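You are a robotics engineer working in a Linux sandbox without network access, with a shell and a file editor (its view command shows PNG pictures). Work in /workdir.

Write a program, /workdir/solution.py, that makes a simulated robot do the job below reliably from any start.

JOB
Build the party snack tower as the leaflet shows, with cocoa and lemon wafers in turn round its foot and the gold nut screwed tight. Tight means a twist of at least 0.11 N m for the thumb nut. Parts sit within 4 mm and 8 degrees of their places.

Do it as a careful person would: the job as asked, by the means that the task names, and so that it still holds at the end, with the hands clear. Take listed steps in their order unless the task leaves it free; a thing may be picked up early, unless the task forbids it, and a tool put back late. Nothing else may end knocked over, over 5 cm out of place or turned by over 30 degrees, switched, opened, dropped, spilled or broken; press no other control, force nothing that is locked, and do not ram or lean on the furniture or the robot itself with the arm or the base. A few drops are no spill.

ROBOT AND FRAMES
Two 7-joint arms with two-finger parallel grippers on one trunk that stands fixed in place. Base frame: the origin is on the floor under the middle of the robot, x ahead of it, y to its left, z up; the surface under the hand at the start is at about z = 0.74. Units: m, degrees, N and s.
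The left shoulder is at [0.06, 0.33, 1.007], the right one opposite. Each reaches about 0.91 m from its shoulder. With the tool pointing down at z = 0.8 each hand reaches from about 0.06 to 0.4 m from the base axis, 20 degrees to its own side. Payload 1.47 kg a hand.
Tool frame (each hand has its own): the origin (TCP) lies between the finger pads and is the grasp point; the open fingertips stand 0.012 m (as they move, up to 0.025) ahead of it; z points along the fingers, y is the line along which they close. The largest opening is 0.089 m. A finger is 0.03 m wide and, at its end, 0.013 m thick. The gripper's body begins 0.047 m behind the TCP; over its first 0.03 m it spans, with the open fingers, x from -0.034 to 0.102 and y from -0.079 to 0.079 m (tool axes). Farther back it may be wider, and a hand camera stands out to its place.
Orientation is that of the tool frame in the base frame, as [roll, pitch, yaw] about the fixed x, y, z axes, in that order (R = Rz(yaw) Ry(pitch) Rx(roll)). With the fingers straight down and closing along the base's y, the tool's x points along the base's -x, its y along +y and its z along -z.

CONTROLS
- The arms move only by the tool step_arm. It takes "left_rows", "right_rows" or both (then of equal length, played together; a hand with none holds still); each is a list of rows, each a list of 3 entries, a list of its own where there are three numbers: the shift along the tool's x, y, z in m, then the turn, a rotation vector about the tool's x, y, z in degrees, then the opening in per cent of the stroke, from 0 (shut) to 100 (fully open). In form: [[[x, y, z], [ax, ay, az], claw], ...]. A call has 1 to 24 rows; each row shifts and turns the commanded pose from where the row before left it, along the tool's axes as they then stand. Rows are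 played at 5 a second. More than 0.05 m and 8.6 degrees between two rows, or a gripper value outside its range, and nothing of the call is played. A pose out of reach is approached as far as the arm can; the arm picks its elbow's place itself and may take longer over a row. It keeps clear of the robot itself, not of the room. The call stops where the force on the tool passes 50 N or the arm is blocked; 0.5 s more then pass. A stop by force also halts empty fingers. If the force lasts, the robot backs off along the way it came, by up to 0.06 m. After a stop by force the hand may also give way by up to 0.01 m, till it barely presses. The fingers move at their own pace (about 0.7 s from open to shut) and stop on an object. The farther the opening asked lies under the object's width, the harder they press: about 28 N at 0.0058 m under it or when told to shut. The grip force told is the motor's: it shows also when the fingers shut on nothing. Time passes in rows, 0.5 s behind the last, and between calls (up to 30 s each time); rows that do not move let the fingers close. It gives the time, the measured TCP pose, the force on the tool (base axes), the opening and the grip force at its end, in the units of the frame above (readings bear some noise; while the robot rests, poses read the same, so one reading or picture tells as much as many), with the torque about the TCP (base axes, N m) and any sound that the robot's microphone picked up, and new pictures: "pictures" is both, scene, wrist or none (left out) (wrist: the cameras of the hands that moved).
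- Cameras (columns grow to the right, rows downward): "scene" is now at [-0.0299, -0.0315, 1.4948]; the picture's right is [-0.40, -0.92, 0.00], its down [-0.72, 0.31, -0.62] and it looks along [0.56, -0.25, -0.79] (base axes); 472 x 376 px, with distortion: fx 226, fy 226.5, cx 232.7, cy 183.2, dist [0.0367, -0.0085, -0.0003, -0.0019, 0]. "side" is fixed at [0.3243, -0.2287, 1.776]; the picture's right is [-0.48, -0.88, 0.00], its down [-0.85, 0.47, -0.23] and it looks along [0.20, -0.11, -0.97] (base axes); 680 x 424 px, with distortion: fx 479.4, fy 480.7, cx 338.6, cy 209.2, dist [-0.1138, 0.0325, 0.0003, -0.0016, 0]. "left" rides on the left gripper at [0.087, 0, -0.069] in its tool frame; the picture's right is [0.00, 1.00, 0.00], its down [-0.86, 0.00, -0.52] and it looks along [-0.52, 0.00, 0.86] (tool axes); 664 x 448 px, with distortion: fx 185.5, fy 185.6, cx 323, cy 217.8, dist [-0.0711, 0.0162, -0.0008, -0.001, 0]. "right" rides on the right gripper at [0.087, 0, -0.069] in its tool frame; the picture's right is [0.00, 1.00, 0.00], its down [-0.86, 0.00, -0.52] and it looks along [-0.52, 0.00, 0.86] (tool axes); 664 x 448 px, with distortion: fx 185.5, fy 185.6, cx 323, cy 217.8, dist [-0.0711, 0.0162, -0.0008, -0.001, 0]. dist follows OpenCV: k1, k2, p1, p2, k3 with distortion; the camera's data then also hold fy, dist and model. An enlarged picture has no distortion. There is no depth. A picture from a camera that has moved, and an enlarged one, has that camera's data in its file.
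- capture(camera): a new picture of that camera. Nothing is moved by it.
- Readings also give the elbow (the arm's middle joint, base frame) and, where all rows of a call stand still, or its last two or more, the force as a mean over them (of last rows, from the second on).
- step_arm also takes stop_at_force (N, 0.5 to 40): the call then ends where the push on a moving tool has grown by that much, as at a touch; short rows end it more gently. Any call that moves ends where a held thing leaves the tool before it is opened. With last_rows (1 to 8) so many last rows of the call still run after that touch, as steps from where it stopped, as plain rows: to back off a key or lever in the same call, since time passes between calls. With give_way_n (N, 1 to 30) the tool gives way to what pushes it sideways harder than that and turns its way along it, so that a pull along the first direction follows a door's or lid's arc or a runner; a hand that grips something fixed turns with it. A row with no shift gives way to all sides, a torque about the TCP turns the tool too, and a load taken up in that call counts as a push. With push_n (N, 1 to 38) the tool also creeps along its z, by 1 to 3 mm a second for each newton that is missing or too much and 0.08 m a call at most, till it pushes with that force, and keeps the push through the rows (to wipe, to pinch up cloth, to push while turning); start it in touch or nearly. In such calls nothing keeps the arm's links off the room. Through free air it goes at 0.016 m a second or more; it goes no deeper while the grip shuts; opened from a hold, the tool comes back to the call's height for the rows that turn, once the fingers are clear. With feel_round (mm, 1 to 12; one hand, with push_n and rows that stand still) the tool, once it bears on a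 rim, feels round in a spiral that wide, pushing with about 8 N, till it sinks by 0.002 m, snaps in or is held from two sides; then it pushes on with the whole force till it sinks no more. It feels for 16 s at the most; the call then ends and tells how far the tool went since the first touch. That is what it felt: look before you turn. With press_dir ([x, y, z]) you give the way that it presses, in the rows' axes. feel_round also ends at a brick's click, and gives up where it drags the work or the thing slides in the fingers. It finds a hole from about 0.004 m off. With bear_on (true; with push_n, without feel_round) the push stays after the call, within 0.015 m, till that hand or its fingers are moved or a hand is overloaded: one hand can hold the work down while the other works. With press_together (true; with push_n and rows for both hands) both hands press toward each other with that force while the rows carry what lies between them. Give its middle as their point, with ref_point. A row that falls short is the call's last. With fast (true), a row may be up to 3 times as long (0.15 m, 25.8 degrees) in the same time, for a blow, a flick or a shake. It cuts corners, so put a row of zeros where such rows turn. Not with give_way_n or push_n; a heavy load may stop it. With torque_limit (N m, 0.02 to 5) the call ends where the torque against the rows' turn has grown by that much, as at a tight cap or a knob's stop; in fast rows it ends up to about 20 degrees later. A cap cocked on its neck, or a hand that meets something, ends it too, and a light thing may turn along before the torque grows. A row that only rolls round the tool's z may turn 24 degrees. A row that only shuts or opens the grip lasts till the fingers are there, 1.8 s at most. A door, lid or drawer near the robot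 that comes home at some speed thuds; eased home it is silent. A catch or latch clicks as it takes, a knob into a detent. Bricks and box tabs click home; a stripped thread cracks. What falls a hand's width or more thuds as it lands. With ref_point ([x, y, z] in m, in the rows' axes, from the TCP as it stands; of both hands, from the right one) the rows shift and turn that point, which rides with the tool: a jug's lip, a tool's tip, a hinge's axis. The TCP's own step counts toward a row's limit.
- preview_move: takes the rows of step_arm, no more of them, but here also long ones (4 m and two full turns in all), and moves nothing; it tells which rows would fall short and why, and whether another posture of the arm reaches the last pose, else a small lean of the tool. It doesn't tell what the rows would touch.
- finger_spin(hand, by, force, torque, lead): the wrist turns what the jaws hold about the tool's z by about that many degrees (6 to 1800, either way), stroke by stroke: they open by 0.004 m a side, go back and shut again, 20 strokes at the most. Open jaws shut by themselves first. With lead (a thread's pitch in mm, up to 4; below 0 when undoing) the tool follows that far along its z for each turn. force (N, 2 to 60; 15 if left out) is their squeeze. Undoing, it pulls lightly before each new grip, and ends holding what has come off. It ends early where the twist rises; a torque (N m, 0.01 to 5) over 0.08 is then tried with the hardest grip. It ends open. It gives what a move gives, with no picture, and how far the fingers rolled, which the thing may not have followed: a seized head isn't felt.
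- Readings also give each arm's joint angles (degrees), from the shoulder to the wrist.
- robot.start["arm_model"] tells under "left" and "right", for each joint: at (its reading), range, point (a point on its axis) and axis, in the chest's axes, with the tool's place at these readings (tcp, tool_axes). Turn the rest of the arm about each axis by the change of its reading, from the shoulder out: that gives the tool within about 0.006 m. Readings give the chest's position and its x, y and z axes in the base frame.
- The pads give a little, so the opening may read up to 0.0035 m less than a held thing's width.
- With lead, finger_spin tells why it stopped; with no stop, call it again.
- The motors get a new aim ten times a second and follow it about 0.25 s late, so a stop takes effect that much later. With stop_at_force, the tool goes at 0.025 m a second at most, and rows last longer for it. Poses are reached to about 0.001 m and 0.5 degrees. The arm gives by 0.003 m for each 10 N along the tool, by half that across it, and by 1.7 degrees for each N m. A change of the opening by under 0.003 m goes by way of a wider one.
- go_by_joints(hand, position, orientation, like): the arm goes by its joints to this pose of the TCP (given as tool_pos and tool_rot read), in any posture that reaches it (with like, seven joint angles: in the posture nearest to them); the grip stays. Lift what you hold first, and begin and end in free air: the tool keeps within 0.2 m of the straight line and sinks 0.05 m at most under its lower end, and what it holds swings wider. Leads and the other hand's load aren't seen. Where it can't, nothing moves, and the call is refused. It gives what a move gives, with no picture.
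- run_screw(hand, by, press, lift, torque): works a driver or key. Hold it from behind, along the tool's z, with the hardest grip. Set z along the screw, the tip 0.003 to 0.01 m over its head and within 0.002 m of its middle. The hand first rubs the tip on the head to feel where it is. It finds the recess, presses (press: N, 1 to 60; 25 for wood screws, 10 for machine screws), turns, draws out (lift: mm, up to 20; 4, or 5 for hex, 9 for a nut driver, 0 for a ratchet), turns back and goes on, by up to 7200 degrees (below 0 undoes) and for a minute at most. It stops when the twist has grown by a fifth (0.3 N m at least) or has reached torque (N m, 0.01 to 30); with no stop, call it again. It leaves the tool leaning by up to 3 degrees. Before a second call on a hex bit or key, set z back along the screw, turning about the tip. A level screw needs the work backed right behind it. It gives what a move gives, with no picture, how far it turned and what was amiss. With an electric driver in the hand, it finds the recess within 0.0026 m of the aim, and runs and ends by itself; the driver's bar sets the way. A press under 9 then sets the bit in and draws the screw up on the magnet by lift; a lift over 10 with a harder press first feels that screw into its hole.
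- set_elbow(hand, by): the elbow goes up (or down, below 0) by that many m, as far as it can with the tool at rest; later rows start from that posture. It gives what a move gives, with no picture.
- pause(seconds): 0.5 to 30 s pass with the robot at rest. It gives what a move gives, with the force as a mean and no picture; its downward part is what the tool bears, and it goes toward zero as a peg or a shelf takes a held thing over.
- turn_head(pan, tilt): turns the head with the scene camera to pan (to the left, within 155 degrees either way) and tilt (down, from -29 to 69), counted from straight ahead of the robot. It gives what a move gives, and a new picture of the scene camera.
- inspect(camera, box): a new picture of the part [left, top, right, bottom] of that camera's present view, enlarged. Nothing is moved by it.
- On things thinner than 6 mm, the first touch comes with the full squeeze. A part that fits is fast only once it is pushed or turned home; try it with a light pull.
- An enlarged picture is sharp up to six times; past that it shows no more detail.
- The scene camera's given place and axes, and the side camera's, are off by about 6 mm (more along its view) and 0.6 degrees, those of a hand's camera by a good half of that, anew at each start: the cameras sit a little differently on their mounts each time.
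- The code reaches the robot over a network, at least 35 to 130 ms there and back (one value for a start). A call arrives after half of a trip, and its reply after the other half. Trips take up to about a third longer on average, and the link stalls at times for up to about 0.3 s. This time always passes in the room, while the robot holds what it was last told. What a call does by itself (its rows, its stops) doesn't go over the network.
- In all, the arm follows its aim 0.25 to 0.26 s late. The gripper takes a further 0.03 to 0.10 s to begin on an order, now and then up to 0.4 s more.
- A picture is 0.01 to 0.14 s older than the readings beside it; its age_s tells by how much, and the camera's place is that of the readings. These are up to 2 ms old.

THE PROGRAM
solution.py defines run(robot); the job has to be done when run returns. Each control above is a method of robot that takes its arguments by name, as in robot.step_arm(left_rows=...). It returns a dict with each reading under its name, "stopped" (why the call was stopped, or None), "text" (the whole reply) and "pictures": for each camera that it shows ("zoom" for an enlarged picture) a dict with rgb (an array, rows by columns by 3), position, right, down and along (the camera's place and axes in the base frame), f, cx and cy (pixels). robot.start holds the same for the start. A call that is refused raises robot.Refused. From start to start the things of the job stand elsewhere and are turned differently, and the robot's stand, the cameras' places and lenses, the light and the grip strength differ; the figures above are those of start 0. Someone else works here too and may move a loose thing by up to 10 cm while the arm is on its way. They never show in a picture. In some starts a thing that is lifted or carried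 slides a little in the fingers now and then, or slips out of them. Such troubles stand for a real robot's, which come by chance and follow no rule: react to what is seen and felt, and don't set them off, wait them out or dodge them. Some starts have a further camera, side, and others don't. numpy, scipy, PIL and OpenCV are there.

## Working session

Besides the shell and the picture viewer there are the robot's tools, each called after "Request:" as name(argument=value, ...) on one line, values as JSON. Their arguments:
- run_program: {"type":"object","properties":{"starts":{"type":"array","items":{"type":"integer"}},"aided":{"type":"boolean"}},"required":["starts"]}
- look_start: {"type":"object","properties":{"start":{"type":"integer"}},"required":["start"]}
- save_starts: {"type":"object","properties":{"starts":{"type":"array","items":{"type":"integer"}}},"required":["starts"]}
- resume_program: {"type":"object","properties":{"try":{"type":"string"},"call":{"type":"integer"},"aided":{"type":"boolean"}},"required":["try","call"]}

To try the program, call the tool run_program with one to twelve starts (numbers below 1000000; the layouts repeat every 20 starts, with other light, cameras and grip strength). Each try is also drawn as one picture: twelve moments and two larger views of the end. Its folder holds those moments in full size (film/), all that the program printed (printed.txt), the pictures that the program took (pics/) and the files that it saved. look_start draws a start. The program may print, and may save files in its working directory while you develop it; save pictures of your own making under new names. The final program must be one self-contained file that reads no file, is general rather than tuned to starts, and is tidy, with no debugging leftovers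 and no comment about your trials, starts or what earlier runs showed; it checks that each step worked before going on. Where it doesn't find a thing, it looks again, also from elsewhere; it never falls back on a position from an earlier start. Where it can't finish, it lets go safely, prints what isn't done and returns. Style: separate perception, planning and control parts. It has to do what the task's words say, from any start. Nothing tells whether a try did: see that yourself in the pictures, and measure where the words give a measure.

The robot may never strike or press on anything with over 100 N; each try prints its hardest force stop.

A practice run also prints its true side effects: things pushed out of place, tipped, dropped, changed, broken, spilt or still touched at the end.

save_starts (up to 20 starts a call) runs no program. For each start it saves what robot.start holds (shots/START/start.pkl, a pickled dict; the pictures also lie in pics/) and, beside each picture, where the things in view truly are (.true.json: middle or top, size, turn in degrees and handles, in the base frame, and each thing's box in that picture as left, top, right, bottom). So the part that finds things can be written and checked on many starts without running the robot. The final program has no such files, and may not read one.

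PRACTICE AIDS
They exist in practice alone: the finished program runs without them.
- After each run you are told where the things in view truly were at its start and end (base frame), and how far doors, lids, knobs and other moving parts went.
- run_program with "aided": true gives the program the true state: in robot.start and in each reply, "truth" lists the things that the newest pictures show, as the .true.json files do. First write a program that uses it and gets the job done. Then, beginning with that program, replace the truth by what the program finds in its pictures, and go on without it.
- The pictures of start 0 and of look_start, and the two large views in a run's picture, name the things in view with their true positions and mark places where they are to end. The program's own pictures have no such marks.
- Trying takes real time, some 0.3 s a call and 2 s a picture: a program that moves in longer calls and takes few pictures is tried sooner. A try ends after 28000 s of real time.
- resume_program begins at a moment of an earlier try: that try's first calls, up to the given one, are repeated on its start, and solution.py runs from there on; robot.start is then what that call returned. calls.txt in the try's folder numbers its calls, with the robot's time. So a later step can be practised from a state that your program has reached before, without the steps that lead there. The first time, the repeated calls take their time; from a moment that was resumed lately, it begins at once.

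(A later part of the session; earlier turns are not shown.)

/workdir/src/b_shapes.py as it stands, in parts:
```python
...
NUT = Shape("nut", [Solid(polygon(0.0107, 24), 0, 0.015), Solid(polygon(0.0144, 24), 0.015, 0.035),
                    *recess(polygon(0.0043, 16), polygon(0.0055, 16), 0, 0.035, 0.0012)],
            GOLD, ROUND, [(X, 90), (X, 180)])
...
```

View /workdir/runs/018_start0/film.png

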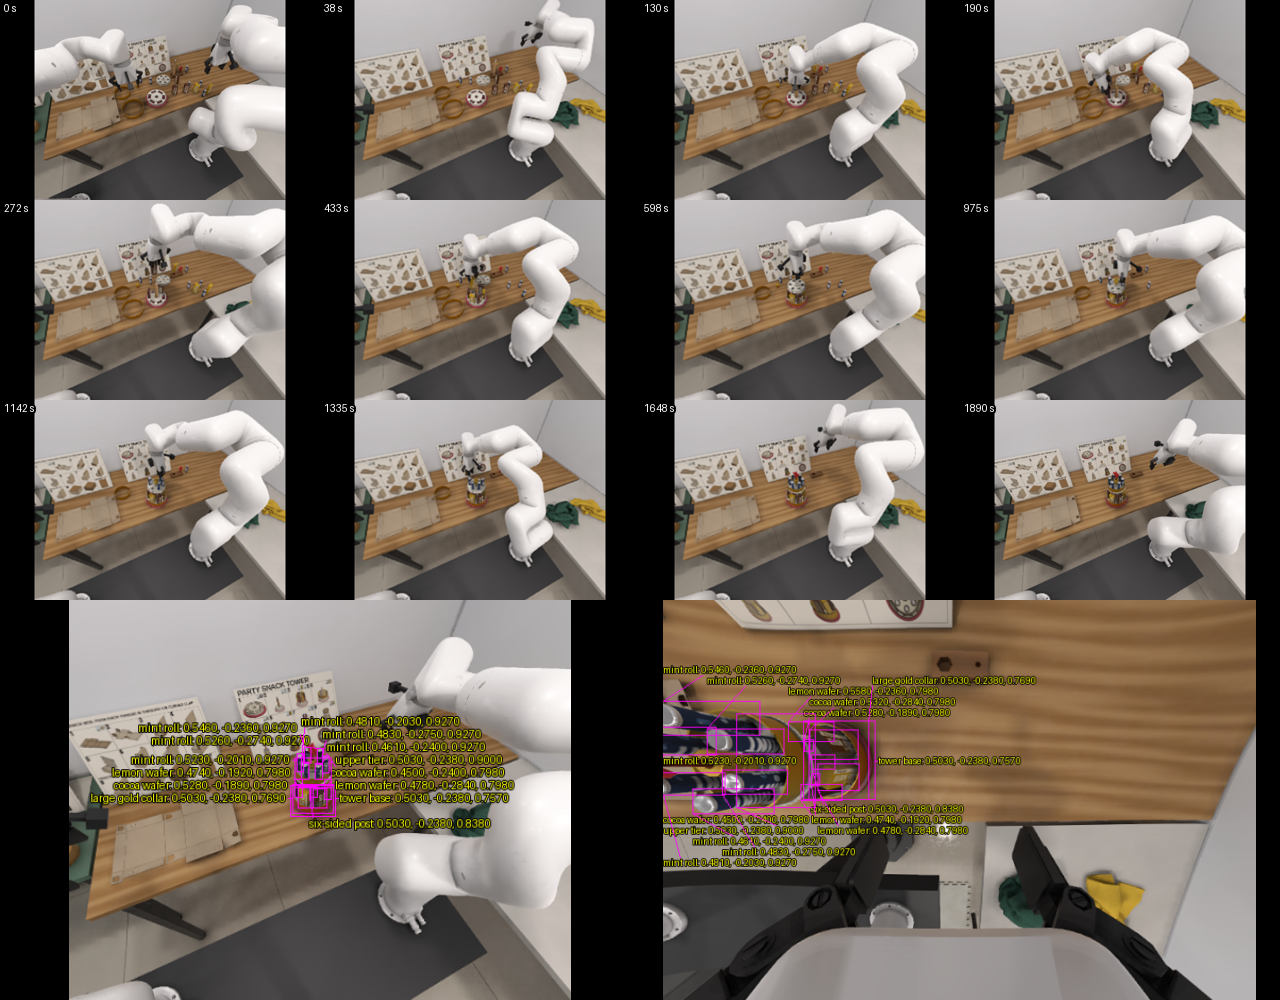

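```bash
cd /workdir && awk '/PICK large/{p=1} p' runs/018_start0/log.txt | grep -E '^(STOCK|PICK|INSERT|EXAM|MISHAP|GIVEUP|END|Trace)|   load|   tower' | sed -E 's/^   //; s/ \([-0-9. ]+y[-0-9.]+ t[0-9.]+\) (moved|tool)/ \1/' | cut -c1-110 | head -150
```

```text
PICK large collar tool (523.6 -106.3 788.9 y29.8 t161.0) w 0.002 True 0.9s
load 85 moved [0.9 0.1 -2.9] [-2.5 0.1 -0.3]
tower 59 moved [-0.1 -0.4 0.1] lean [0.2 -0.3 0.4]
load 87 moved [0.5 -0.3 0.1] [-0.0 -0.1 0.0]
tower 53 moved [0.1 0.3 0.4] lean [0.3 -0.2 0.3]
INSERT large collar False calls 4 [1.1 -1.7 62.0]
MISHAP #254 the large collar does not go in
load 86 moved [-0.4 0.1 -0.0] [0.1 0.1 0.2]
tower 60 moved [0.0 -0.1 -0.1] lean [0.2 -0.2 0.2]
load 86 moved [0.1 0.2 0.2] [0.1 -0.0 0.2]
tower 54 moved [0.1 -0.1 0.4] lean [0.1 -0.1 -0.2]
INSERT large collar True calls 5 [1.5 -1.9 42.6]
tower 62 moved [-0.9 0.7 0.6] lean [-0.0 -0.1 -0.1]
EXAM large collar True [-0.1 0.0 -0.0] tilt 0.0
tower 61 moved [-0.3 -0.1 -0.1] lean [0.0 -0.0 -0.0]
EXAM upper tier not seen
tower 56 moved [0.2 -0.3 0.1] lean [-0.1 -0.2 0.5]
STOCK missing []
PICK upper tier tool (674.3 -372.2 783.1 y150.1 t180.0) w 0.032 True 0.3s
load 62 moved [0.4 -0.1 0.6] [-0.1 -0.2 -0.3]
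tower 56 moved [-0.5 0.6 -0.1] lean [0.0 0.0 0.1]
load 68 moved [-0.3 0.5 -0.3] [-0.0 -0.3 -0.1]
tower 57 moved [0.1 0.0 -0.2] lean [0.0 -0.0 0.1]
INSERT upper tier True calls 7 [-0.0 0.2 0.2]
tower 53 moved [0.1 -0.2 -0.1] lean [0.1 -0.1 0.8]
EXAM upper tier True [-0.0 0.1 0.2] tilt 0.2
PICK nut tool (681.9 -141.6 781.5 y-60.2 t180.0) w 0.03 True 0.4s
load 72 moved [0.2 0.2 -0.3] [-0.0 -0.1 -0.0]
tower 44 moved [0.0 0.0 0.0] lean [0.2 -0.0 0.8]
load 80 moved [0.7 -0.2 -0.5] [0.0 -0.1 0.0]
tower 53 moved [0.1 0.2 -0.1] lean [0.2 -0.1 0.7]
INSERT nut True calls 6 [0.8 0.0 9.1]
tower 48 moved [0.2 -0.1 0.0] lean [-0.0 0.1 -3.4]
EXAM nut False [0.7 1.8 3.5] tilt 0.9
tower 59 moved [0.2 -0.2 -0.2] lean [-0.0 -0.0 -2.7]
EXAM nut True [0.2 0.1 0.5] tilt 0.1
PICK mint roll tool (389.5 -588.8 813.8 y29.4 t180.0) w 0.02 True 7.3s
load 66 moved [-0.9 0.5 0.1] [0.0 2.9 0.0]
tower 60 moved [2.1 0.9 -0.0] lean [0.8 -0.7 -2.7]
load 76 moved [0.2 -0.8 -0.8] [0.0 -0.2 -0.0]
tower 58 moved [0.1 0.4 0.0] lean [0.9 -0.6 -2.8]
INSERT mint roll True calls 6 [-0.7 -1.2 0.2]
tower 66 moved [-2.2 -1.4 -0.0] lean [-0.0 -0.1 -2.5]
EXAM mint roll True [-0.1 0.1 -0.2] tilt 0.4
PICK mint roll tool (485.2 -622.8 813.8 y-179.6 t180.0) w 0.02 True 5.0s
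load 59 moved [0.9 0.2 0.1] [-0.0 0.0 0.0]
tower 57 moved [3.5 0.6 -0.0] lean [1.0 -1.1 -2.7]
load 74 moved [-0.6 -0.5 -0.1] [-0.1 -0.1 -0.0]
tower 58 moved [-3.6 -0.6 -0.0] lean [0.0 -0.1 -2.3]
INSERT mint roll True calls 7 [0.0 -0.1 0.4]
tower 54 moved [0.1 0.0 -0.1] lean [-0.0 -0.1 -2.1]
EXAM mint roll False [2.2 -0.1 5.2] tilt 2.4
tower 59 moved [0.0 0.2 -0.3] lean [-0.0 -0.1 -2.3]
EXAM mint roll True [-0.1 0.2 0.1] tilt 0.1
PICK mint roll tool (728.4 -183.5 813.8 y-134.8 t180.0) w 0.02 True 5.6s
load 68 moved [0.5 0.3 0.2] [0.1 0.1 -0.0]
tower 61 moved [-0.3 -0.2 -0.0] lean [-0.0 0.0 -2.5]
load 76 moved [0.2 0.3 -0.4] [0.2 0.1 -0.0]
tower 62 moved [0.1 -0.4 -0.0] lean [-0.1 -0.0 -2.5]
INSERT mint roll True calls 4 [-1.7 0.0 0.4]
tower 54 moved [0.2 0.3 -0.0] lean [0.0 0.0 -2.1]
EXAM mint roll False [-2.3 0.8 3.6] tilt 2.0
tower 58 moved [0.1 0.2 -0.2] lean [0.0 -0.0 -1.9]
EXAM mint roll True [-0.1 1.2 0.1] tilt 1.0
PICK mint roll tool (509.8 -528.3 813.8 y180.0 t180.0) w 0.02 True 4.4s
load 67 moved [-1.4 -0.0 2.5] [-0.0 0.1 -0.0]
tower 36 moved [-0.2 -0.2 -0.0] lean [0.0 -0.0 -1.8]
MISHAP #500 the tower is not to be seen
load 69 moved [-8.0 -0.1 -2.2] [-0.1 8.7 -0.0]
tower 52 moved [-0.0 0.1 -0.0] lean [0.1 -0.0 -1.9]
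load 70 moved [0.4 -0.1 -0.1] [-0.1 -0.1 -0.1]
tower 54 moved [0.2 -0.0 -0.2] lean [0.1 -0.1 -2.0]
INSERT mint roll False calls 29 [-0.8 -1.5 12.3]
MISHAP #536 the mint roll does not go in
load 67 moved [0.2 0.2 -0.3] [-0.1 -0.2 -0.0]
tower 56 moved [-0.2 0.4 -0.1] lean [-0.1 -0.1 -0.4]
STOCK missing []
PICK mint roll tool (476.0 -43.0 813.1 y30.0 t180.0) w 0.02 True 2.9s
load 63 moved [0.6 -0.5 3.4] [-0.1 -0.0 -0.0]
tower 52 moved [-0.2 0.3 -0.0] lean [0.0 0.0 -0.3]
load 66 moved [0.1 0.1 -0.2] [0.0 -0.0 -0.0]
tower 61 moved [-0.2 -0.1 0.0] lean [-0.1 0.1 -0.5]
INSERT mint roll False calls 31 [1.2 0.7 13.5]
MISHAP #600 the mint roll does not go in
load 69 moved [2.1 -0.1 -0.2] [-0.3 -2.1 -0.0]
tower 55 moved [0.4 -0.1 0.0] lean [-0.0 -0.0 -0.1]
load 72 moved [1.4 -0.0 -0.6] [0.1 -0.2 -0.0]
tower 57 moved [0.0 0.0 0.0] lean [0.0 -0.1 -0.1]
INSERT mint roll True calls 7 [0.9 -0.6 -0.3]
tower 62 moved [-0.1 -0.2 -0.0] lean [-0.1 -0.1 -0.1]
EXAM mint roll False [-2.2 -0.2 5.1] tilt 2.6
tower 58 moved [0.1 -0.1 -0.0] lean [-0.1 -0.1 0.5]
EXAM mint roll True [-0.4 -0.1 0.0] tilt 0.6
tower 59 moved [-0.0 0.1 -0.3] lean [-0.1 -0.1 0.5]
EXAM mint roll True [-0.4 0.3 0.0] tilt 0.5
EXAM mint roll True [-0.4 -0.1 0.0] tilt 0.6
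EXAM mint roll True [-0.2 1.0 -0.0] tilt 0.6
EXAM mint roll True [-0.2 0.2 -0.1] tilt 0.3
EXAM mint roll not seen
EXAM mint roll not seen
tower 58 moved [0.3 -0.7 0.1] lean [0.0 -0.2 0.3]
STOCK missing []
PICK mint roll tool (678.4 -256.9 813.8 y-150.0 t180.0) w 0.02 True 1.9s
load 70 moved [-1.9 -0.3 2.1] [-0.1 -0.0 -0.0]
tower 37 moved [-0.2 0.7 -0.0] lean [-0.1 -0.2 0.1]
MISHAP #656 the tower is not to be seen
load 65 moved [0.6 0.2 -0.1] [-0.0 0.0 0.0]
tower 53 moved [-0.0 -0.2 -0.0] lean [-0.0 -0.1 0.5]
load 78 moved [1.1 -0.6 -0.8] [-0.2 -0.2 -0.0]
tower 52 moved [0.2 0.3 -0.1] lean [-0.0 -0.1 0.2]
INSERT mint roll True calls 4 [0.6 -1.2 -1.4]
tower 48 moved [0.0 -0.3 -0.1] lean [-0.1 -0.2 0.6]
EXAM mint roll True [-1.9 -0.2 0.4] tilt 5.5
tower 58 moved [-0.4 0.3 -0.3] lean [-0.1 -0.1 0.9]
EXAM mint roll True [-0.3 -0.0 0.1] tilt 0.3
EXAM mint roll True [-0.4 -0.2 0.1] tilt 0.7
EXAM mint roll True [-0.2 1.0 0.1] tilt 0.7
EXAM mint roll True [-0.3 -0.2 -0.2] tilt 0.5
EXAM mint roll True [-0.0 -0.0 -0.2] tilt 0.9
EXAM mint roll not seen
tower 57 moved [0.8 -0.0 0.1] lean [0.1 -0.2 1.4]
STOCK missing []
PICK mint roll tool (692.9 -614.5 813.3 y105.0 t165.0) w 0.02 True 0.5s
load 61 moved [-0.6 0.1 0.0] [0.0 -0.1 -0.0]
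tower 55 moved [-0.9 0.1 0.1] lean [-0.1 -0.0 0.5]
load 71 moved [1.1 0.1 -0.2] [-0.0 -0.1 0.0]
tower 55 moved [0.2 -0.2 -0.2] lean [-0.1 -0.1 1.5]
INSERT mint roll True calls 6 [-0.5 0.9 0.0]
tower 54 moved [0.0 0.1 0.3] lean [-0.1 -0.1 1.4]
EXAM mint roll False [3.3 -0.1 3.7] tilt 3.7
tower 58 moved [0.0 -0.2 -0.2] lean [-0.1 -0.0 1.0]
EXAM mint roll True [0.4 0.1 -0.3] tilt 0.3
PICK small collar tool (688.5 -61.5 786.2 y29.3 t180.0) w 0.002 True 0.5s
load 91 moved [-0.3 1.2 0.6] [-0.2 0.4 0.1]
tower 42 moved [-0.2 0.2 0.1] lean [-0.1 0.2 -2.8]
load 96 moved [0.4 -0.2 0.4] [0.1 -0.0 -0.3]
tower 48 moved [0.5 -0.3 -0.3] lean [-0.0 -0.1 0.6]
INSERT small collar True calls 6 [-0.3 0.3 -0.8]
tower 48 moved [-0.0 0.0 -0.1] lean [0.2 0.1 0.3]
EXAM small collar False [0.3 0.3 3.5] tilt 2.5
tower 57 moved [-0.4 0.1 -0.0] lean [0.1 0.1 0.5]
EXAM small collar True [-0.2 1.3 -0.6] tilt 0.1
PICK star tool (690.5 -549.9 824.1 y90.2 t180.0) w 0.008 True 0.7s
load 77 moved [-1.3 0.2 0.2] [-0.0 0.2 0.0]
tower 25 moved [0.0 0.0 0.0] lean [-0.3 0.2 -0.9]
MISHAP #771 the tower is not to be seen
load 77 moved [-0.4 -0.1 0.2] [-0.0 0.2 0.1]
tower 39 moved [0.0 0.0 0.0] lean [-0.3 0.1 -0.0]
load 86 moved [0.6 0.2 0.2] [-0.0 0.1 0.1]
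tower 47 moved [0.2 -0.1 -0.1] lean [0.1 0.1 -1.7]
```

```bash
cd /workdir && cat > tools/sm.sh <<'E'
#!/bin/bash
# sm.sh RUN FROMPATTERN [N]: compact summary from the first line that matches
awk -v pat="$2" '$0~pat{p=1} p' /workdir/runs/$1/log.txt | grep -E '^(STOCK|PICK|INSERT|EXAM|MISHAP|GIVEUP|END|Trace|NUT)|   load|   tower' | sed -E 's/^   //; s/ \([-0-9. ]+y[-0-9.]+ t[0-9.]+\) (moved|tool)/ \1/; s/ wafer//; s/ moved//; s/mint //' | cut -c1-110 | head -${3:-60} | awk '/^(load|tower)/{printf "%s; ", $0; next} {print}'
E
chmod +x tools/sm.sh; tools/sm.sh 018_start0 'MISHAP #771' 16; echo; tools/sm.sh 018_start15 'PICK large' 50
```

```text
MISHAP #771 the tower is not to be seen
load 77 [-0.4 -0.1 0.2] [-0.0 0.2 0.1]; tower 39 [0.0 0.0 0.0] lean [-0.3 0.1 -0.0]; load 86 [0.6 0.2 0.2] [-0.0 0.1 0.1]; tower 47 [0.2 -0.1 -0.1] lean [0.1 0.1 -1.7]; INSERT star True calls 6 [-0.7 -1.1 -1.2]
tower 44 [0.5 0.2 -0.0] lean [0.0 0.1 -1.2]; EXAM star False [-0.5 1.3 16.1] tilt 3.0
tower 54 [-0.5 -0.1 -0.3] lean [0.0 0.1 0.1]; EXAM star not seen
MISHAP #798 the star does not sit right
tower 55 [0.0 -0.0 -0.2] lean [0.1 0.1 0.2]; EXAM star not seen
tower 59 [0.3 -0.5 0.2] lean [0.0 0.0 -0.0]; STOCK missing ['star']
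tower 54 [-0.3 0.3 -0.7] lean [-0.3 -0.0 -0.2]; 
PICK large collar tool (352.9 -1.1 787.6 y29.6 t161.0) w 0.002 True 0.8s
load 81 [-0.4 -0.4 -1.8] [-1.4 -0.0 0.5]; tower 60 [-0.1 -0.5 0.1] lean [0.2 -0.0 -0.3]; load 79 [0.1 -0.2 -0.1] [-0.1 -0.1 0.1]; tower 53 [0.2 0.2 0.2] lean [0.2 0.2 -0.5]; INSERT large collar False calls 4 [1.2 -1.7 63.7]
MISHAP #260 the large collar does not go in
load 82 [-0.1 0.3 0.1] [0.1 0.1 0.0]; tower 61 [0.2 -0.2 0.1] lean [0.2 -0.0 -0.4]; load 80 [-0.1 0.1 0.1] [0.0 -0.1 0.2]; tower 55 [0.2 0.2 0.3] lean [0.2 0.1 -0.5]; INSERT large collar True calls 5 [1.6 -0.9 41.9]
tower 55 [-1.3 0.1 -0.1] lean [-0.1 0.3 0.4]; EXAM large collar True [-0.3 0.5 0.4] tilt 0.2
tower 62 [-0.3 0.6 0.3] lean [0.2 0.1 -2.0]; EXAM upper tier not seen
tower 53 [0.6 -0.0 0.4] lean [0.5 0.4 -0.2]; STOCK missing []
PICK upper tier tool (534.7 -254.5 781.8 y-90.0 t180.0) w 0.032 True 0.3s
load 59 [0.2 0.7 -0.5] [-0.1 0.1 0.1]; tower 54 [-0.6 0.1 0.1] lean [0.2 0.1 -0.1]; load 67 [0.0 -0.9 0.1] [-0.1 -0.1 -0.1]; tower 54 [0.1 0.1 0.1] lean [0.2 0.0 -0.1]; INSERT upper tier True calls 7 [-0.3 0.3 0.1]
tower 38 [-0.1 -0.0 -0.1] lean [0.2 -0.0 -0.0]; EXAM upper tier True [0.2 -0.0 0.4] tilt 0.3
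PICK nut tool (495.3 -94.7 780.2 y104.6 t180.0) w 0.03 True 0.3s
load 67 [-1.1 0.3 -0.6] [0.0 -0.1 0.0]; tower 51 [0.0 0.0 0.0] lean [0.2 -0.2 -0.0]; load 78 [1.5 -0.8 -0.3] [0.0 -0.0 0.0]; tower 54 [0.0 0.1 -0.0] lean [0.2 -0.1 0.3]; INSERT nut True calls 6 [0.2 0.7 8.8]
tower 47 [-0.2 1.6 -0.1] lean [-0.2 -0.1 0.2]; EXAM nut False [0.2 -0.1 5.8] tilt 1.6
tower 54 [0.3 0.2 -0.1] lean [0.0 -0.1 -0.2]; EXAM nut False [0.5 -0.1 5.7] tilt 0.5
MISHAP #489 the nut does not sit right
tower 50 [-0.1 0.2 -0.1] lean [0.0 -0.1 -0.2]; EXAM nut False [0.4 -0.3 5.6] tilt 0.2
tower 59 [0.1 -0.8 0.1] lean [-0.1 -0.0 -0.0]; STOCK missing []
PICK nut tool (328.2 -146.5 958.4 y34.7 t179.8) w 0.03 True 0.2s
load 81 [6.3 0.6 -2.0] [0.3 -15.7 -0.1]; tower 8 [0.0 0.0 0.0] lean [1.8 -0.4 -0.4]; MISHAP #517 the tower is not to be seen
load 77 [5.0 0.0 -2.2] [-0.1 -14.6 0.1]; tower 10 [0.0 0.0 0.0] lean [0.4 1.2 0.4]; MISHAP #520 the tower is not to be seen
MISHAP #521 the nut is not in the fingers
tower 6 [5.0 -5.8 -0.0] lean [1.0 1.2 -2.4]; 
```

View /workdir/runs/018_start15/film.png

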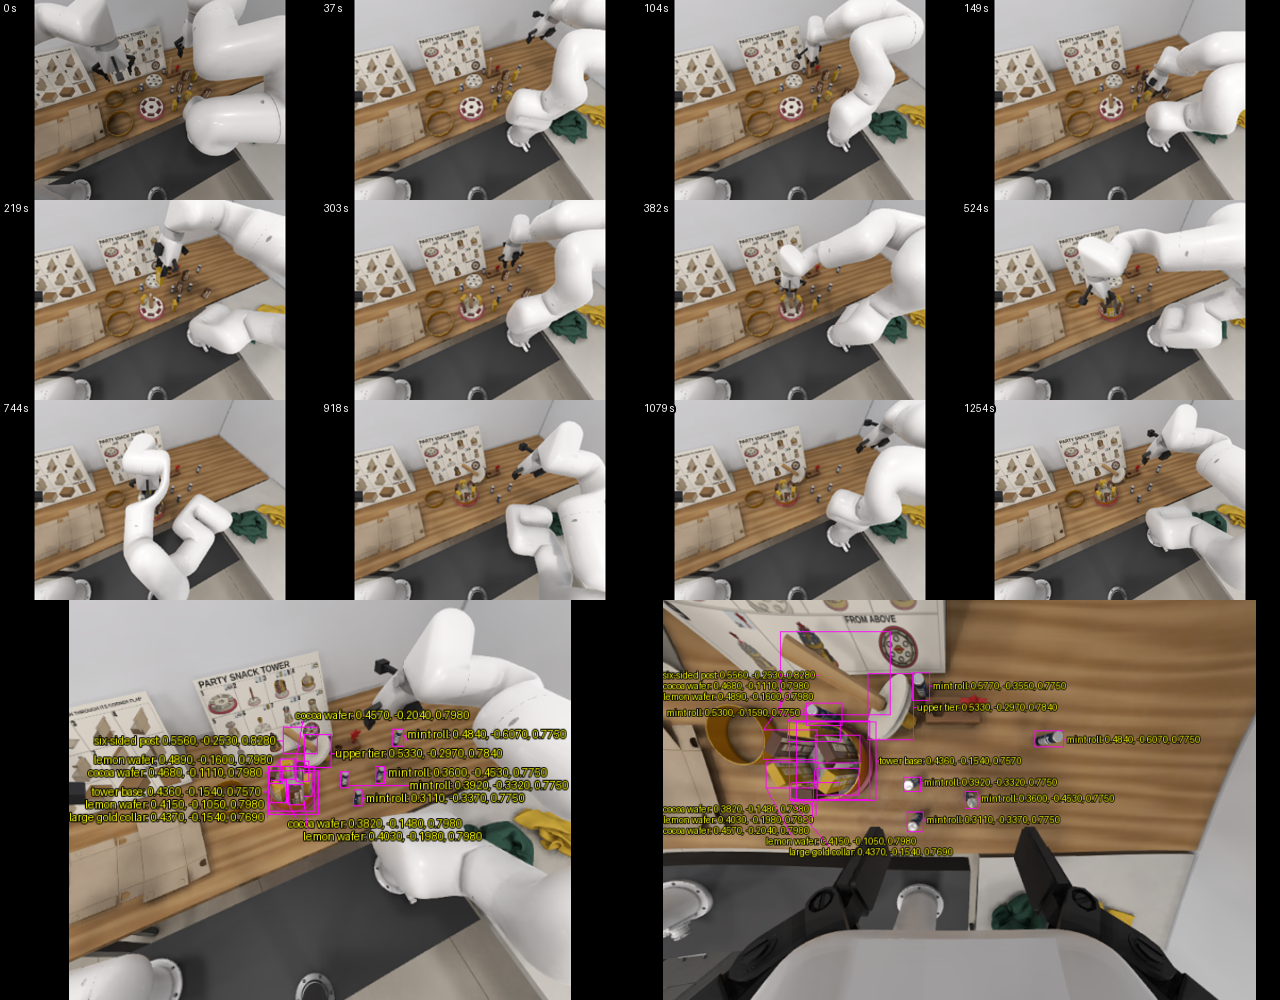

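```bash
cd /workdir && for r in 018_start15 018_start0; do echo == $r; awk '/INSERT nut/{p=1} p' runs/$r/log.txt | grep -E '^  #|EXAM' | awk '/EXAM/{exit} {print}' | cut -c1-330 | awk 'NR<=14 || NR%9==0' | head -32; done
```

```text
== 018_start15
  #347 t671 finge z0.9595 e[-0.9 1.2 -1.8] r[0.6 -0.2 -179.3] F[-0.1, -0.1, -0.6] Tz0.02 w0.0450 fingers rolled: 720.0 | strokes: 5
  #348 t675 step_24 z0.9595 e[-0.2 0.5 0.5] r[0.2 0.3 -26.1] F[-0.4, 0.1, 0.6] Tz0.00 w0.0433 right hand out of reach, approached as far as the arm can: row 19 (row 19: the arm would meet the robot's body
  #349 t676 step_21 z0.9595 e[-0.4 1.0 1.0] r[0.6 0.1 -109.7] F[-0.7, -0.2, -0.7] Tz-0.02 w0.0433 right hand out of reach, approached as far as the arm can: row 1 (row 1: the arm would meet the robot's body; 
  #350 t698 finge z0.9597 e[-0.3 1.1 1.2] r[0.6 0.1 -109.2] F[-0.4, -0.4, 0.1] Tz0.00 w0.0294 STOP fingers rolled: 0.0 | strokes: 3 | stopped: the arm has no room for the strokes
  #351 t700 step_24 z0.9597 e[-0.3 1.0 5.3] r[0.5 0.1 -93.6] F[-0.1, -0.2, 0.5] Tz0.01 w0.0436 right hand out of reach, approached as far as the arm can: row 1 (row 1: the arm would meet the robot's body; 
  #352 t700 step_4 z0.9597 e[-0.3 1.1 6.2] r[0.6 0.1 -109.2] F[-0.4, -0.7, -0.6] Tz0.00 w0.0436 right hand out of reach, approached as far as the arm can: row 1 (row 1: the arm would meet the robot's body; 
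  #353 t702 step_1 z0.9598 e[0.0 0.0 0.1] r[0.0 0.0 0.0] F[-0.8, -0.2, 0.1] Tz-0.02 w0.0297 
  #354 t704 step_6 z0.9601 e[2.3 -1.3 0.4] r[0.2 -0.8 0.0] F[0.3, 1.0, -0.8] Tz0.01 w0.0297 STOP the right forearm leant on something, up to 212 N | hardest press of base, trunk or arm so far: 204 N | stops so far: 1 | stopped in row 1 (right hand): the arm was blocked (forearm on the robot's body); the commanded pose is now th
  #355 t706 step_3 z0.9607 e[-1.0 2.2 0.6] r[-0.1 0.3 -2.9] F[-0.5, 0.6, 0.2] Tz0.02 w0.0297 STOP the right forearm leant on something, up to 71 N | hardest press of base, trunk or arm so far: 204 N | stops so far: 2 | stopped in row 1 (right hand): the arm was blocked (forearm on the robot's body); the commanded pose is now th
  #356 t706 step_3 z0.9603 e[-0.1 0.3 -0.4] r[-0.1 0.0 -2.5] F[0.0, -0.1, -0.2] Tz0.05 w0.0297 STOP the right forearm leant on something, up to 65 N | hardest press of base, trunk or arm so far: 204 N | stops so far: 3 | stopped in row 1 (right hand): the arm was blocked (forearm on the robot's body); the commanded pose is now t
  #357 t708 step_3 z0.9603 e[-1.1 1.6 0.0] r[0.0 0.4 -2.5] F[0.8, 0.1, -0.5] Tz0.00 w0.0297 STOP the right forearm leant on something, up to 77 N | hardest press of base, trunk or arm so far: 204 N | stops so far: 4 | stopped in row 1 (right hand): the arm was blocked (forearm on the robot's body); the commanded pose is now th
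  #358 t710 step_3 z0.9605 e[-1.9 0.8 0.2] r[-0.3 0.4 -2.7] F[0.2, -1.3, 1.0] Tz-0.03 w0.0299 STOP the right forearm leant on something, up to 79 N | hardest press of base, trunk or arm so far: 204 N | stops so far: 5 | stopped in row 1 (right hand): the arm was blocked (forearm on the robot's body); the commanded pose is now th
  #359 t712 step_3 z0.9606 e[-1.5 0.5 0.1] r[-0.1 0.3 -2.4] F[0.7, -1.2, -0.6] Tz-0.02 w0.0299 STOP the right forearm leant on something, up to 81 N | hardest press of base, trunk or arm so far: 204 N | stops so far: 6 | stopped in row 1 (right hand): the arm was blocked (forearm on the robot's body); the commanded pose is now t
  #360 t715 step_3 z0.9609 e[-1.6 1.6 0.3] r[-0.1 0.4 -2.7] F[0.6, -1.6, -0.1] Tz-0.02 w0.0299 STOP the right forearm leant on something, up to 90 N | hardest press of base, trunk or arm so far: 204 N | stops so far: 7 | stopped in row 1 (right hand): the arm was blocked (forearm on the robot's body); the commanded pose is now t
  #364 t720 step_3 z0.9610 e[0.0 -0.1 -0.1] r[0.0 0.1 -2.5] F[1.4, -1.6, -1.2] Tz0.04 w0.0299 STOP the right forearm leant on something, up to 89 N | hardest press of base, trunk or arm so far: 204 N | stops so far: 11 | stopped in row 1 (right hand): the arm was blocked (forearm on the robot's body); the commanded pose is now t
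  #373 t731 step_3 z0.9610 e[0.0 0.0 0.0] r[0.0 -0.0 -2.5] F[1.0, -1.5, -1.1] Tz-0.02 w0.0299 STOP the right forearm leant on something, up to 89 N | hardest press of base, trunk or arm so far: 204 N | stops so far: 20 | stopped in row 1 (right hand): the arm was blocked (forearm on the robot's body); the commanded pose is now t
  #382 t740 step_3 z0.9614 e[0.0 0.0 0.0] r[0.0 -0.0 -2.5] F[-0.9, 0.2, 0.7] Tz0.01 w0.0300 STOP the right forearm leant on something, up to 85 N | hardest press of base, trunk or arm so far: 204 N | stops so far: 29 | stopped in row 1 (right hand): the arm was blocked (forearm on the robot's body); the commanded pose is now th
  #391 t751 step_3 z0.9620 e[0.0 0.0 0.0] r[0.0 -0.0 -2.5] F[-0.2, -1.2, -0.2] Tz0.03 w0.0300 STOP the right forearm leant on something, up to 85 N | hardest press of base, trunk or arm so far: 204 N | stops so far: 38 | stopped in row 1 (right hand): the arm was blocked (forearm on the robot's body); the commanded pose is now t
  #400 t761 step_1 z0.9621 e[-0.1 0.5 0.2] r[0.0 0.0 -0.2] F[0.4, -0.3, -0.2] Tz-0.03 w0.0428 STOP the right forearm leant on something, up to 86 N | hardest press of base, trunk or arm so far: 204 N | stops so far: 47 | stopped in row 1 (right hand): the arm was blocked (forearm on the robot's body); the commanded pose is now t
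  #409 t769 step_3 z0.9618 e[0.3 0.3 0.0] r[0.1 -0.0 -2.5] F[-1.5, -2.3, 11.2] Tz-0.02 w0.0282 right hand out of reach, approached as far as the arm can: row 1 (row 1: the arm would meet the robot's body;  | the right forearm leant on something, up to 81 N | hardest press of base, trunk or arm so far: 204 N | stops so far: 50
  #418 t776 step_3 z0.9617 e[0.0 0.0 0.0] r[-0.0 -0.0 -2.5] F[-1.0, -2.4, 17.2] Tz-0.05 w0.0282 right hand out of reach, approached as far as the arm can: row 1 (row 1: the arm would meet the robot's body;  | the right forearm leant on something, up to 84 N | hardest press of base, trunk or arm so far: 204 N | stops so far: 50
  #427 t786 step_24 z0.9628 e[-15.7 13.6 8.0] r[4.1 2.0 -93.4] F[-0.1, -0.3, 0.4] Tz0.01 w0.0428 STOP right hand out of reach, approached as far as the arm can: row 1 (row 1: the arm would meet the robot's body;  | the right forearm leant on something, up to 87 N | hardest press of base, trunk or arm so far: 204 N | stops so far
  #436 t798 step_3 z0.9660 e[0.0 0.0 0.1] r[0.0 0.0 -2.5] F[-0.4, -0.7, -1.0] Tz0.00 w0.0000 STOP the right forearm leant on something, up to 90 N | hardest press of base, trunk or arm so far: 204 N | stops so far: 66 | stopped in row 1 (right hand): the arm was blocked (forearm on the robot's body); the commanded pose is now th
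  #445 t808 step_3 z0.9660 e[0.0 0.0 0.0] r[0.0 0.0 -2.5] F[-0.6, -0.1, 0.6] Tz-0.01 w0.0000 STOP the right forearm leant on something, up to 87 N | hardest press of base, trunk or arm so far: 204 N | stops so far: 75 | stopped in row 1 (right hand): the arm was blocked (forearm on the robot's body); the commanded pose is now th
  #454 t818 step_6 z0.9660 e[0.1 -0.2 -0.4] r[0.1 -0.0 0.2] F[-0.9, 0.2, 0.0] Tz0.02 w0.0000 STOP the right forearm leant on something, up to 88 N | hardest press of base, trunk or arm so far: 204 N | stops so far: 83 | stopped in row 2 (right hand): the arm was blocked (forearm on the robot's body); the commanded pose is now th
  #463 t827 step_3 z0.9641 e[0.0 0.3 -0.2] r[-0.1 0.1 -2.6] F[-0.3, 0.0, -0.8] Tz0.01 w0.0000 STOP right hand out of reach, approached as far as the arm can: row 1 (row 1: the arm would meet the robot's body;  | the right forearm leant on something, up to 85 N | hardest press of base, trunk or arm so far: 204 N | stops so far: 8
  #472 t835 step_3 z0.9629 e[0.0 0.0 0.0] r[-0.0 -0.0 -2.5] F[-0.3, 0.3, 0.5] Tz0.00 w0.0000 right hand out of reach, approached as far as the arm can: row 1 (row 1: the arm would meet the robot's body;  | the right forearm leant on something, up to 83 N | hardest press of base, trunk or arm so far: 204 N | stops so far: 93
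== 018_start0
  #339 t677 finge z0.9590 e[0.7 0.5 -2.2] r[-0.6 0.3 -179.5] F[0.6, 0.0, 0.1] Tz0.03 w0.0450 fingers rolled: 720.0 | strokes: 5
  #340 t684 step_24 z0.9584 e[-0.6 1.7 -0.1] r[-0.1 -0.2 -10.4] F[-0.7, 0.8, -0.1] Tz0.00 w0.0433 right hand out of reach, approached as far as the arm can: row 23 (row 23: joint 7 at its end (1 is at the sho
  #341 t685 step_21 z0.9586 e[0.2 2.5 0.6] r[-0.3 0.1 -94.3] F[1.2, 0.2, 0.0] Tz-0.01 w0.0433 right hand out of reach, approached as far as the arm can: row 1 (row 1: joint 7 at its end (1 is at the shoul
  #342 t744 finge z0.9585 e[1.5 1.5 0.5] r[0.9 0.9 86.4] F[0.2, 0.4, -0.2] Tz0.00 w0.0454 fingers rolled: 720.0 | strokes: 6
  #343 t749 step_22 z0.9594 e[-0.0 -0.3 1.9] r[0.0 0.0 -0.1] F[-0.7, 0.0, 0.0] Tz0.00 w0.0431 
  #344 t791 finge z0.9574 e[-0.0 0.4 -0.1] r[0.2 -0.2 154.7] F[0.2, 0.4, -0.3] Tz-0.02 w0.0450 fingers rolled: 720.0 | strokes: 5
  #345 t796 step_24 z0.9575 e[-0.5 0.3 0.7] r[0.0 0.1 -0.2] F[-0.2, -0.1, -0.2] Tz0.02 w0.0422 
  #346 t800 step_15 z0.9576 e[0.1 0.5 1.2] r[-0.2 0.2 -0.1] F[0.8, 0.3, -0.6] Tz0.03 w0.0422 
  #347 t812 finge z0.9575 e[-0.0 0.9 1.1] r[-0.1 0.2 26.8] F[-1.1, 0.4, 2.0] Tz0.02 w0.0446 STOP fingers rolled: 22.0 | strokes: 2 | stopped: the twist at the wrist rose to the torque asked for
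  #348 t814 step_7 z0.9531 e[-0.3 0.3 0.0] r[-0.1 0.1 -0.2] F[0.1, 0.7, -0.4] Tz-0.01 w0.0428 
  #349 t816 step_1 z0.9533 e[-0.2 0.3 0.2] r[-0.1 0.1 -0.2] F[0.5, -0.5, -0.1] Tz-0.01 w0.0299 
  #350 t817 step_6 z0.9530 e[2.0 0.8 -0.1] r[-0.2 0.5 -0.2] F[-2.0, 0.4, 14.8] Tz0.02 w0.0299 
  #351 t818 step_3 z0.9530 e[0.4 0.1 0.0] r[0.1 -0.1 -0.1] F[-1.3, 0.0, 13.1] Tz0.01 w0.0299 
  #352 t820 step_3 z0.9529 e[0.2 0.2 -0.1] r[-0.0 -0.0 -0.0] F[-1.6, 1.0, 14.2] Tz0.02 w0.0299 
  #356 t825 step_3 z0.9528 e[0.2 0.0 0.0] r[-0.0 -0.1 -0.0] F[-1.2, 0.2, 13.8] Tz0.04 w0.0299 
  #365 t836 step_3 z0.9510 e[0.3 0.0 -0.5] r[0.2 -0.2 0.3] F[-2.3, -0.9, 13.9] Tz0.12 w0.0300 
  #374 t859 step_1 z0.9533 e[0.1 -0.9 0.2] r[-0.3 0.2 0.4] F[-0.2, -0.1, 0.2] Tz0.01 w0.0301 
```

```bash
cd /workdir && awk '/^  #3(5[2-9]|6[0-9]|7[0-9]|8[0-9]) /' runs/018_start0/log.txt | cut -c1-175 | sed -E 's/ e\[[^]]*\]//' | head -42; grep -n -E '^  #3(3[6-9]|4[0-9])' runs/018_start9/log.txt | head -1 | cut -c1-50
```

```text
  #352 t820 step_3 z0.9529 r[-0.0 -0.0 -0.0] F[-1.6, 1.0, 14.2] Tz0.02 w0.0299 
  #353 t821 step_3 z0.9529 r[-0.0 -0.1 -0.1] F[-1.3, -0.2, 14.1] Tz0.02 w0.0299 
  #354 t822 step_3 z0.9529 r[-0.1 -0.0 0.2] F[-0.4, 0.0, 13.5] Tz-0.01 w0.0299 
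  #355 t824 step_3 z0.9528 r[0.1 0.2 -0.1] F[-1.7, -0.4, 14.5] Tz0.00 w0.0299 
  #356 t825 step_3 z0.9528 r[-0.0 -0.1 -0.0] F[-1.2, 0.2, 13.8] Tz0.04 w0.0299 
  #357 t826 step_3 z0.9528 r[-0.1 -0.0 -0.1] F[-1.8, 0.4, 17.0] Tz0.09 w0.0299 
  #358 t827 step_3 z0.9527 r[-0.0 0.1 -0.2] F[-2.4, -0.3, 15.4] Tz0.08 w0.0299 
  #359 t828 step_3 z0.9526 r[0.2 0.2 0.1] F[-2.5, -0.3, 14.6] Tz0.14 w0.0299 
  #360 t830 step_3 z0.9526 r[-0.2 -0.0 -0.1] F[-2.1, -0.7, 16.7] Tz0.20 w0.0299 
  #361 t831 step_3 z0.9524 r[0.1 0.2 0.1] F[-2.7, -0.1, 14.0] Tz0.17 w0.0299 
  #362 t832 step_3 z0.9522 r[0.1 -0.4 -0.1] F[-2.0, -0.4, 14.9] Tz0.15 w0.0297 
  #363 t834 step_3 z0.9520 r[-0.0 0.2 -0.1] F[-2.3, 0.0, 13.5] Tz0.14 w0.0297 
  #364 t835 step_3 z0.9515 r[-0.2 -0.0 0.1] F[-2.4, 0.4, 15.4] Tz0.22 w0.0300 
  #365 t836 step_3 z0.9510 r[0.2 -0.2 0.3] F[-2.3, -0.9, 13.9] Tz0.12 w0.0300 
  #366 t837 step_3 z0.9503 r[-0.1 0.3 -0.2] F[-1.9, 0.8, 15.1] Tz0.16 w0.0300 
  #367 t838 step_3 z0.9498 r[0.1 -0.1 -0.0] F[-1.9, 0.6, 15.7] Tz0.13 w0.0300 
  #368 t840 step_3 z0.9493 r[0.1 -0.1 -0.0] F[-2.2, 0.1, 15.1] Tz0.16 w0.0300 
  #369 t841 step_3 z0.9488 r[-0.1 0.3 -0.1] F[-2.3, -0.4, 15.3] Tz0.21 w0.0295 
  #370 t842 step_3 z0.9486 r[-0.0 -0.1 -0.2] F[-1.7, 0.2, 15.7] Tz0.18 w0.0295 
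  #371 t843 step_1 z0.9392 r[-0.1 -0.7 0.6] F[0.5, -0.1, 0.6] Tz0.04 w0.0434 
  #372 t854 finge z0.9392 r[-0.0 -0.0 5.3] F[0.8, 0.5, -0.1] Tz-0.02 w0.0443 STOP fingers rolled: 1.0 | strokes: 2 | stopped: the twist at the wrist rose to th
  #373 t858 step_14 z0.9533 r[-0.3 0.2 0.4] F[0.7, 0.1, 0.3] Tz-0.01 w0.0430 
  #374 t859 step_1 z0.9533 r[-0.3 0.2 0.4] F[-0.2, -0.1, 0.2] Tz0.01 w0.0301 
  #375 t861 step_6 z0.9531 r[-0.4 0.5 0.3] F[-0.1, 0.1, 15.3] Tz0.04 w0.0301 
  #376 t862 step_3 z0.9529 r[-0.0 -0.2 -0.3] F[-1.8, -0.5, 14.3] Tz0.13 w0.0301 
  #377 t863 step_3 z0.9526 r[0.1 0.1 -0.3] F[-3.6, -0.2, 14.2] Tz0.21 w0.0301 
  #378 t864 step_3 z0.9522 r[-0.0 -0.2 0.2] F[-3.1, 0.5, 14.9] Tz0.27 w0.0301 
  #379 t865 step_1 z0.9427 r[0.2 -0.1 0.4] F[-0.1, 0.4, 0.5] Tz0.03 w0.0428 
  #380 t868 step_9 z1.0133 r[-0.1 0.0 -0.0] F[-1.0, -0.2, -0.1] Tz-0.02 w0.0428 
  #381 t869 pause z1.0130 r[0.0 0.0 0.0] F[0.0, 0.9, 0.1] Tz-0.01 w0.0428 
  #383 t872 go_by z1.0073 r F[-0.4, 0.7, -0.4] Tz0.01 w0.0428 
  #384 t874 step_1 z1.0074 r[0.0 -0.3 0.0] F[0.0, 0.7, -0.1] Tz0.00 w0.0885 
  #385 t875 pause z1.0074 r[0.0 -0.3 0.0] F[0.2, 0.2, 1.1] Tz0.03 w0.0885 
  #387 t878 go_by z1.0072 r F[0.0, -0.4, 0.4] Tz0.01 w0.0885 
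  #388 t879 pause z1.0073 r[-0.0 0.0 -0.0] F[0.7, -0.9, 0.7] Tz0.01 w0.0885 
507:  #337 t631 go_by z1.0105 e[-0.4 0.1 0.1] r F[
```

```bash
cd /workdir && tools/sm.sh 018_start9 'PICK large' 120 | cut -c1-420
```

```text
PICK large collar tool (388.6 14.6 788.7 y30.1 t161.0) w 0.002 True 0.8s
load 85 [1.0 -0.1 -2.7] [-2.2 0.1 -0.1]; tower 60 [0.3 0.3 0.1] lean [0.5 -0.0 0.7]; load 82 [0.1 -0.1 0.2] [-0.0 -0.0 0.0]; tower 54 [0.1 -0.1 0.2] lean [0.4 0.2 0.4]; INSERT large collar False calls 4 [1.7 -2.2 62.6]
MISHAP #250 the large collar does not go in
load 85 [-0.3 -0.2 0.2] [0.1 0.0 0.1]; tower 61 [-0.1 0.0 0.1] lean [0.4 -0.1 0.9]; load 80 [0.2 -0.1 -0.2] [-0.1 -0.1 -0.1]; tower 54 [0.1 -0.1 0.2] lean [0.4 0.1 0.2]; INSERT large collar False calls 4 [1.4 -2.6 62.5]
MISHAP #264 the large collar does not go in
load 84 [-0.8 0.8 0.3] [0.4 0.1 0.2]; tower 71 [-0.6 -0.0 -0.0] lean [0.0 0.0 0.0]; STOCK missing []
PICK large collar tool (287.1 -702.4 788.1 y-120.0 t161.0) w 0.002 True 0.3s
MISHAP #288 the large collar is not in the fingers
MISHAP #289 the arm stopped on its way: stopped (right hand): the held thing left the tool; the commanded pose
tower 64 [0.1 0.3 0.0] lean [0.0 0.0 -0.0]; STOCK missing []
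PICK large collar tool (374.3 -782.9 788.1 y31.1 t161.0) w 0.002 True 0.3s
load 83 [1.3 0.4 -1.9] [-1.4 -0.1 -0.9]; tower 60 [0.6 -0.1 0.2] lean [0.4 -0.1 0.9]; load 83 [0.1 0.0 0.1] [-0.1 -0.1 0.1]; tower 55 [0.0 -0.0 0.2] lean [0.4 0.1 -0.0]; INSERT large collar False calls 4 [1.3 -1.6 61.9]
MISHAP #317 the large collar does not go in
load 84 [-0.0 0.0 0.2] [0.1 0.1 0.0]; tower 60 [-0.2 -0.1 0.1] lean [0.4 -0.0 1.0]; load 79 [4.9 -0.1 3.8] [0.7 -1.6 -1.1]; tower 55 [0.1 -0.1 0.4] lean [0.3 0.1 0.1]; INSERT large collar True calls 5 [-0.5 -1.0 41.1]
tower 57 [-1.9 -1.2 0.5] lean [0.3 0.2 1.2]; EXAM large collar True [-0.1 0.1 0.6] tilt 0.3
tower 61 [-0.2 1.0 -0.2] lean [0.3 0.1 -0.5]; EXAM upper tier not seen
tower 56 [0.3 0.2 -0.1] lean [0.6 -0.2 -0.8]; STOCK missing []
PICK upper tier tool (527.9 -219.1 782.9 y-88.6 t180.0) w 0.032 True 0.6s
load 63 [-0.3 0.3 0.3] [0.1 -0.2 0.0]; tower 53 [-0.4 -0.0 0.2] lean [0.3 0.1 -0.0]; load 66 [0.8 0.3 -0.0] [0.0 -0.1 0.1]; tower 58 [0.1 -0.3 -0.0] lean [0.2 0.1 -0.1]; INSERT upper tier True calls 4 [0.4 0.2 -0.1]
tower 54 [-0.0 -0.4 -0.0] lean [0.1 0.1 -0.0]; EXAM upper tier True [-0.0 -0.0 -0.0] tilt 0.0
PICK nut tool (492.9 -93.6 781.3 y-15.3 t180.0) w 0.03 True 0.3s
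MISHAP #387 the nut is not in the fingers
tower 54 [0.6 0.5 -0.1] lean [0.3 -0.2 -0.3]; STOCK missing []
PICK nut tool (479.5 -152.8 773.3 y70.6 t133.1) w 0.03 False 0.7s
load 79 [1.8 -1.7 -0.3] [-0.1 -0.1 -0.1]; PICK nut tool (440.0 -655.0 780.7 y-60.0 t180.0) w 0.03 True 0.2s
load 72 [0.7 0.1 -0.5] [-0.0 -0.2 0.0]; tower 39 [0.0 0.0 0.0] lean [0.5 -0.4 -0.3]; load 76 [1.2 -0.1 -0.4] [-0.0 -0.1 0.0]; tower 43 [-0.0 -0.4 -0.0] lean [0.2 -0.1 2.2]; INSERT nut True calls 6 [-0.7 -0.1 8.7]
tower 42 [-0.1 0.2 0.0] lean [0.3 0.1 -5.0]; EXAM nut False [2.0 0.7 3.9] tilt 0.9
tower 58 [0.1 0.1 -0.1] lean [0.2 -0.0 -5.6]; EXAM nut True [0.2 0.2 0.5] tilt 0.5
PICK roll tool (462.7 -392.1 813.6 y29.8 t180.0) w 0.02 True 12.5s
load 66 [0.7 -0.3 0.7] [0.1 0.1 0.0]; tower 41 [3.0 1.9 -0.0] lean [0.5 -1.3 -2.9]; load 67 [1.1 0.9 -0.2] [-0.0 0.0 0.0]; tower 60 [-3.2 -1.9 -0.2] lean [0.2 0.1 -4.9]; INSERT roll True calls 4 [1.4 -0.4 1.3]
tower 57 [-0.2 -0.3 -0.2] lean [-0.1 0.0 -4.2]; EXAM roll False [1.4 0.0 4.9] tilt 2.6
tower 57 [0.3 0.3 -0.1] lean [0.1 -0.0 -5.6]; EXAM roll True [-0.7 0.1 0.2] tilt 0.8
PICK roll tool (510.3 -526.8 813.6 y29.8 t180.0) w 0.02 True 7.8s
load 65 [-0.6 0.1 0.3] [0.0 0.2 0.0]; tower 40 [-0.8 3.6 -0.0] lean [1.7 -0.5 -3.5]; load 74 [-0.0 0.1 -0.3] [0.1 0.1 0.0]; tower 45 [1.2 -3.8 -0.0] lean [0.1 -0.1 -4.4]; INSERT roll True calls 4 [0.2 0.3 -0.2]
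tower 47 [-0.1 0.2 0.0] lean [0.1 -0.1 -4.1]; EXAM roll False [2.4 0.5 5.1] tilt 2.5
tower 56 [-0.2 0.1 -0.1] lean [0.1 -0.1 -5.4]; EXAM roll True [0.2 -0.1 0.1] tilt 1.8
PICK roll tool (426.5 -287.9 813.6 y-134.3 t180.0) w 0.02 True 4.2s
load 59 [-0.2 -0.2 0.1] [-0.1 0.1 0.0]; tower 34 [-0.5 -0.2 0.0] lean [0.2 0.1 -5.1]; MISHAP #575 the tower is not to be seen
load 66 [-0.7 -0.5 -0.6] [-0.5 1.1 0.0]; tower 33 [0.6 -0.0 0.0] lean [0.1 -0.1 -4.9]; MISHAP #578 the tower is not to be seen
load 81 [0.4 0.2 0.1] [0.0 0.0 -0.0]; tower 76 [-0.7 0.2 -0.0] lean [0.0 0.0 -0.0]; STOCK missing []
PICK roll tool (440.2 -655.0 813.0 y30.0 t180.0) w 0.02 True 4.0s
load 67 [-0.2 -0.8 -0.2] [-0.0 -0.0 -0.0]; tower 32 [0.2 -0.4 0.0] lean [0.1 0.1 -4.5]; MISHAP #605 the tower is not to be seen
load 66 [-0.1 0.0 -0.0] [0.0 -0.0 -0.0]; tower 31 [0.3 0.2 0.0] lean [0.1 -0.0 -4.5]; MISHAP #608 the tower is not to be seen
load 74 [0.2 0.5 -0.0] [-0.1 0.2 0.0]; tower 74 [0.1 0.1 -0.0] lean [0.0 0.0 -0.0]; STOCK missing []
PICK roll tool (440.2 -655.0 813.0 y30.0 t180.0) w 0.02 True 4.6s
load 62 [-1.3 -0.8 0.0] [-0.0 0.1 -0.0]; tower 34 [-0.0 -0.1 0.0] lean [0.1 0.0 -4.6]; MISHAP #635 the tower is not to be seen
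load 62 [-0.3 0.1 0.2] [0.0 0.0 -0.0]; tower 34 [-0.2 -0.2 0.0] lean [0.1 0.1 -4.5]; MISHAP #638 the tower is not to be seen
load 71 [0.7 0.4 -0.1] [-0.0 0.2 0.0]; tower 73 [0.2 0.1 -0.0] lean [0.0 0.0 -0.0]; STOCK missing []
PICK roll tool (441.3 -654.1 813.0 y30.0 t180.0) w 0.02 True 6.1s
load 64 [-0.8 -0.9 -0.3] [-0.0 -0.1 -0.0]; tower 32 [0.0 0.0 0.0] lean [0.1 0.0 -4.4]; MISHAP #665 the tower is not to be seen
load 65 [-0.2 -0.1 -0.2] [0.0 -0.0 -0.0]; tower 32 [-0.3 0.0 0.0] lean [0.1 0.0 -4.4]; MISHAP #668 the tower is not to be seen
```

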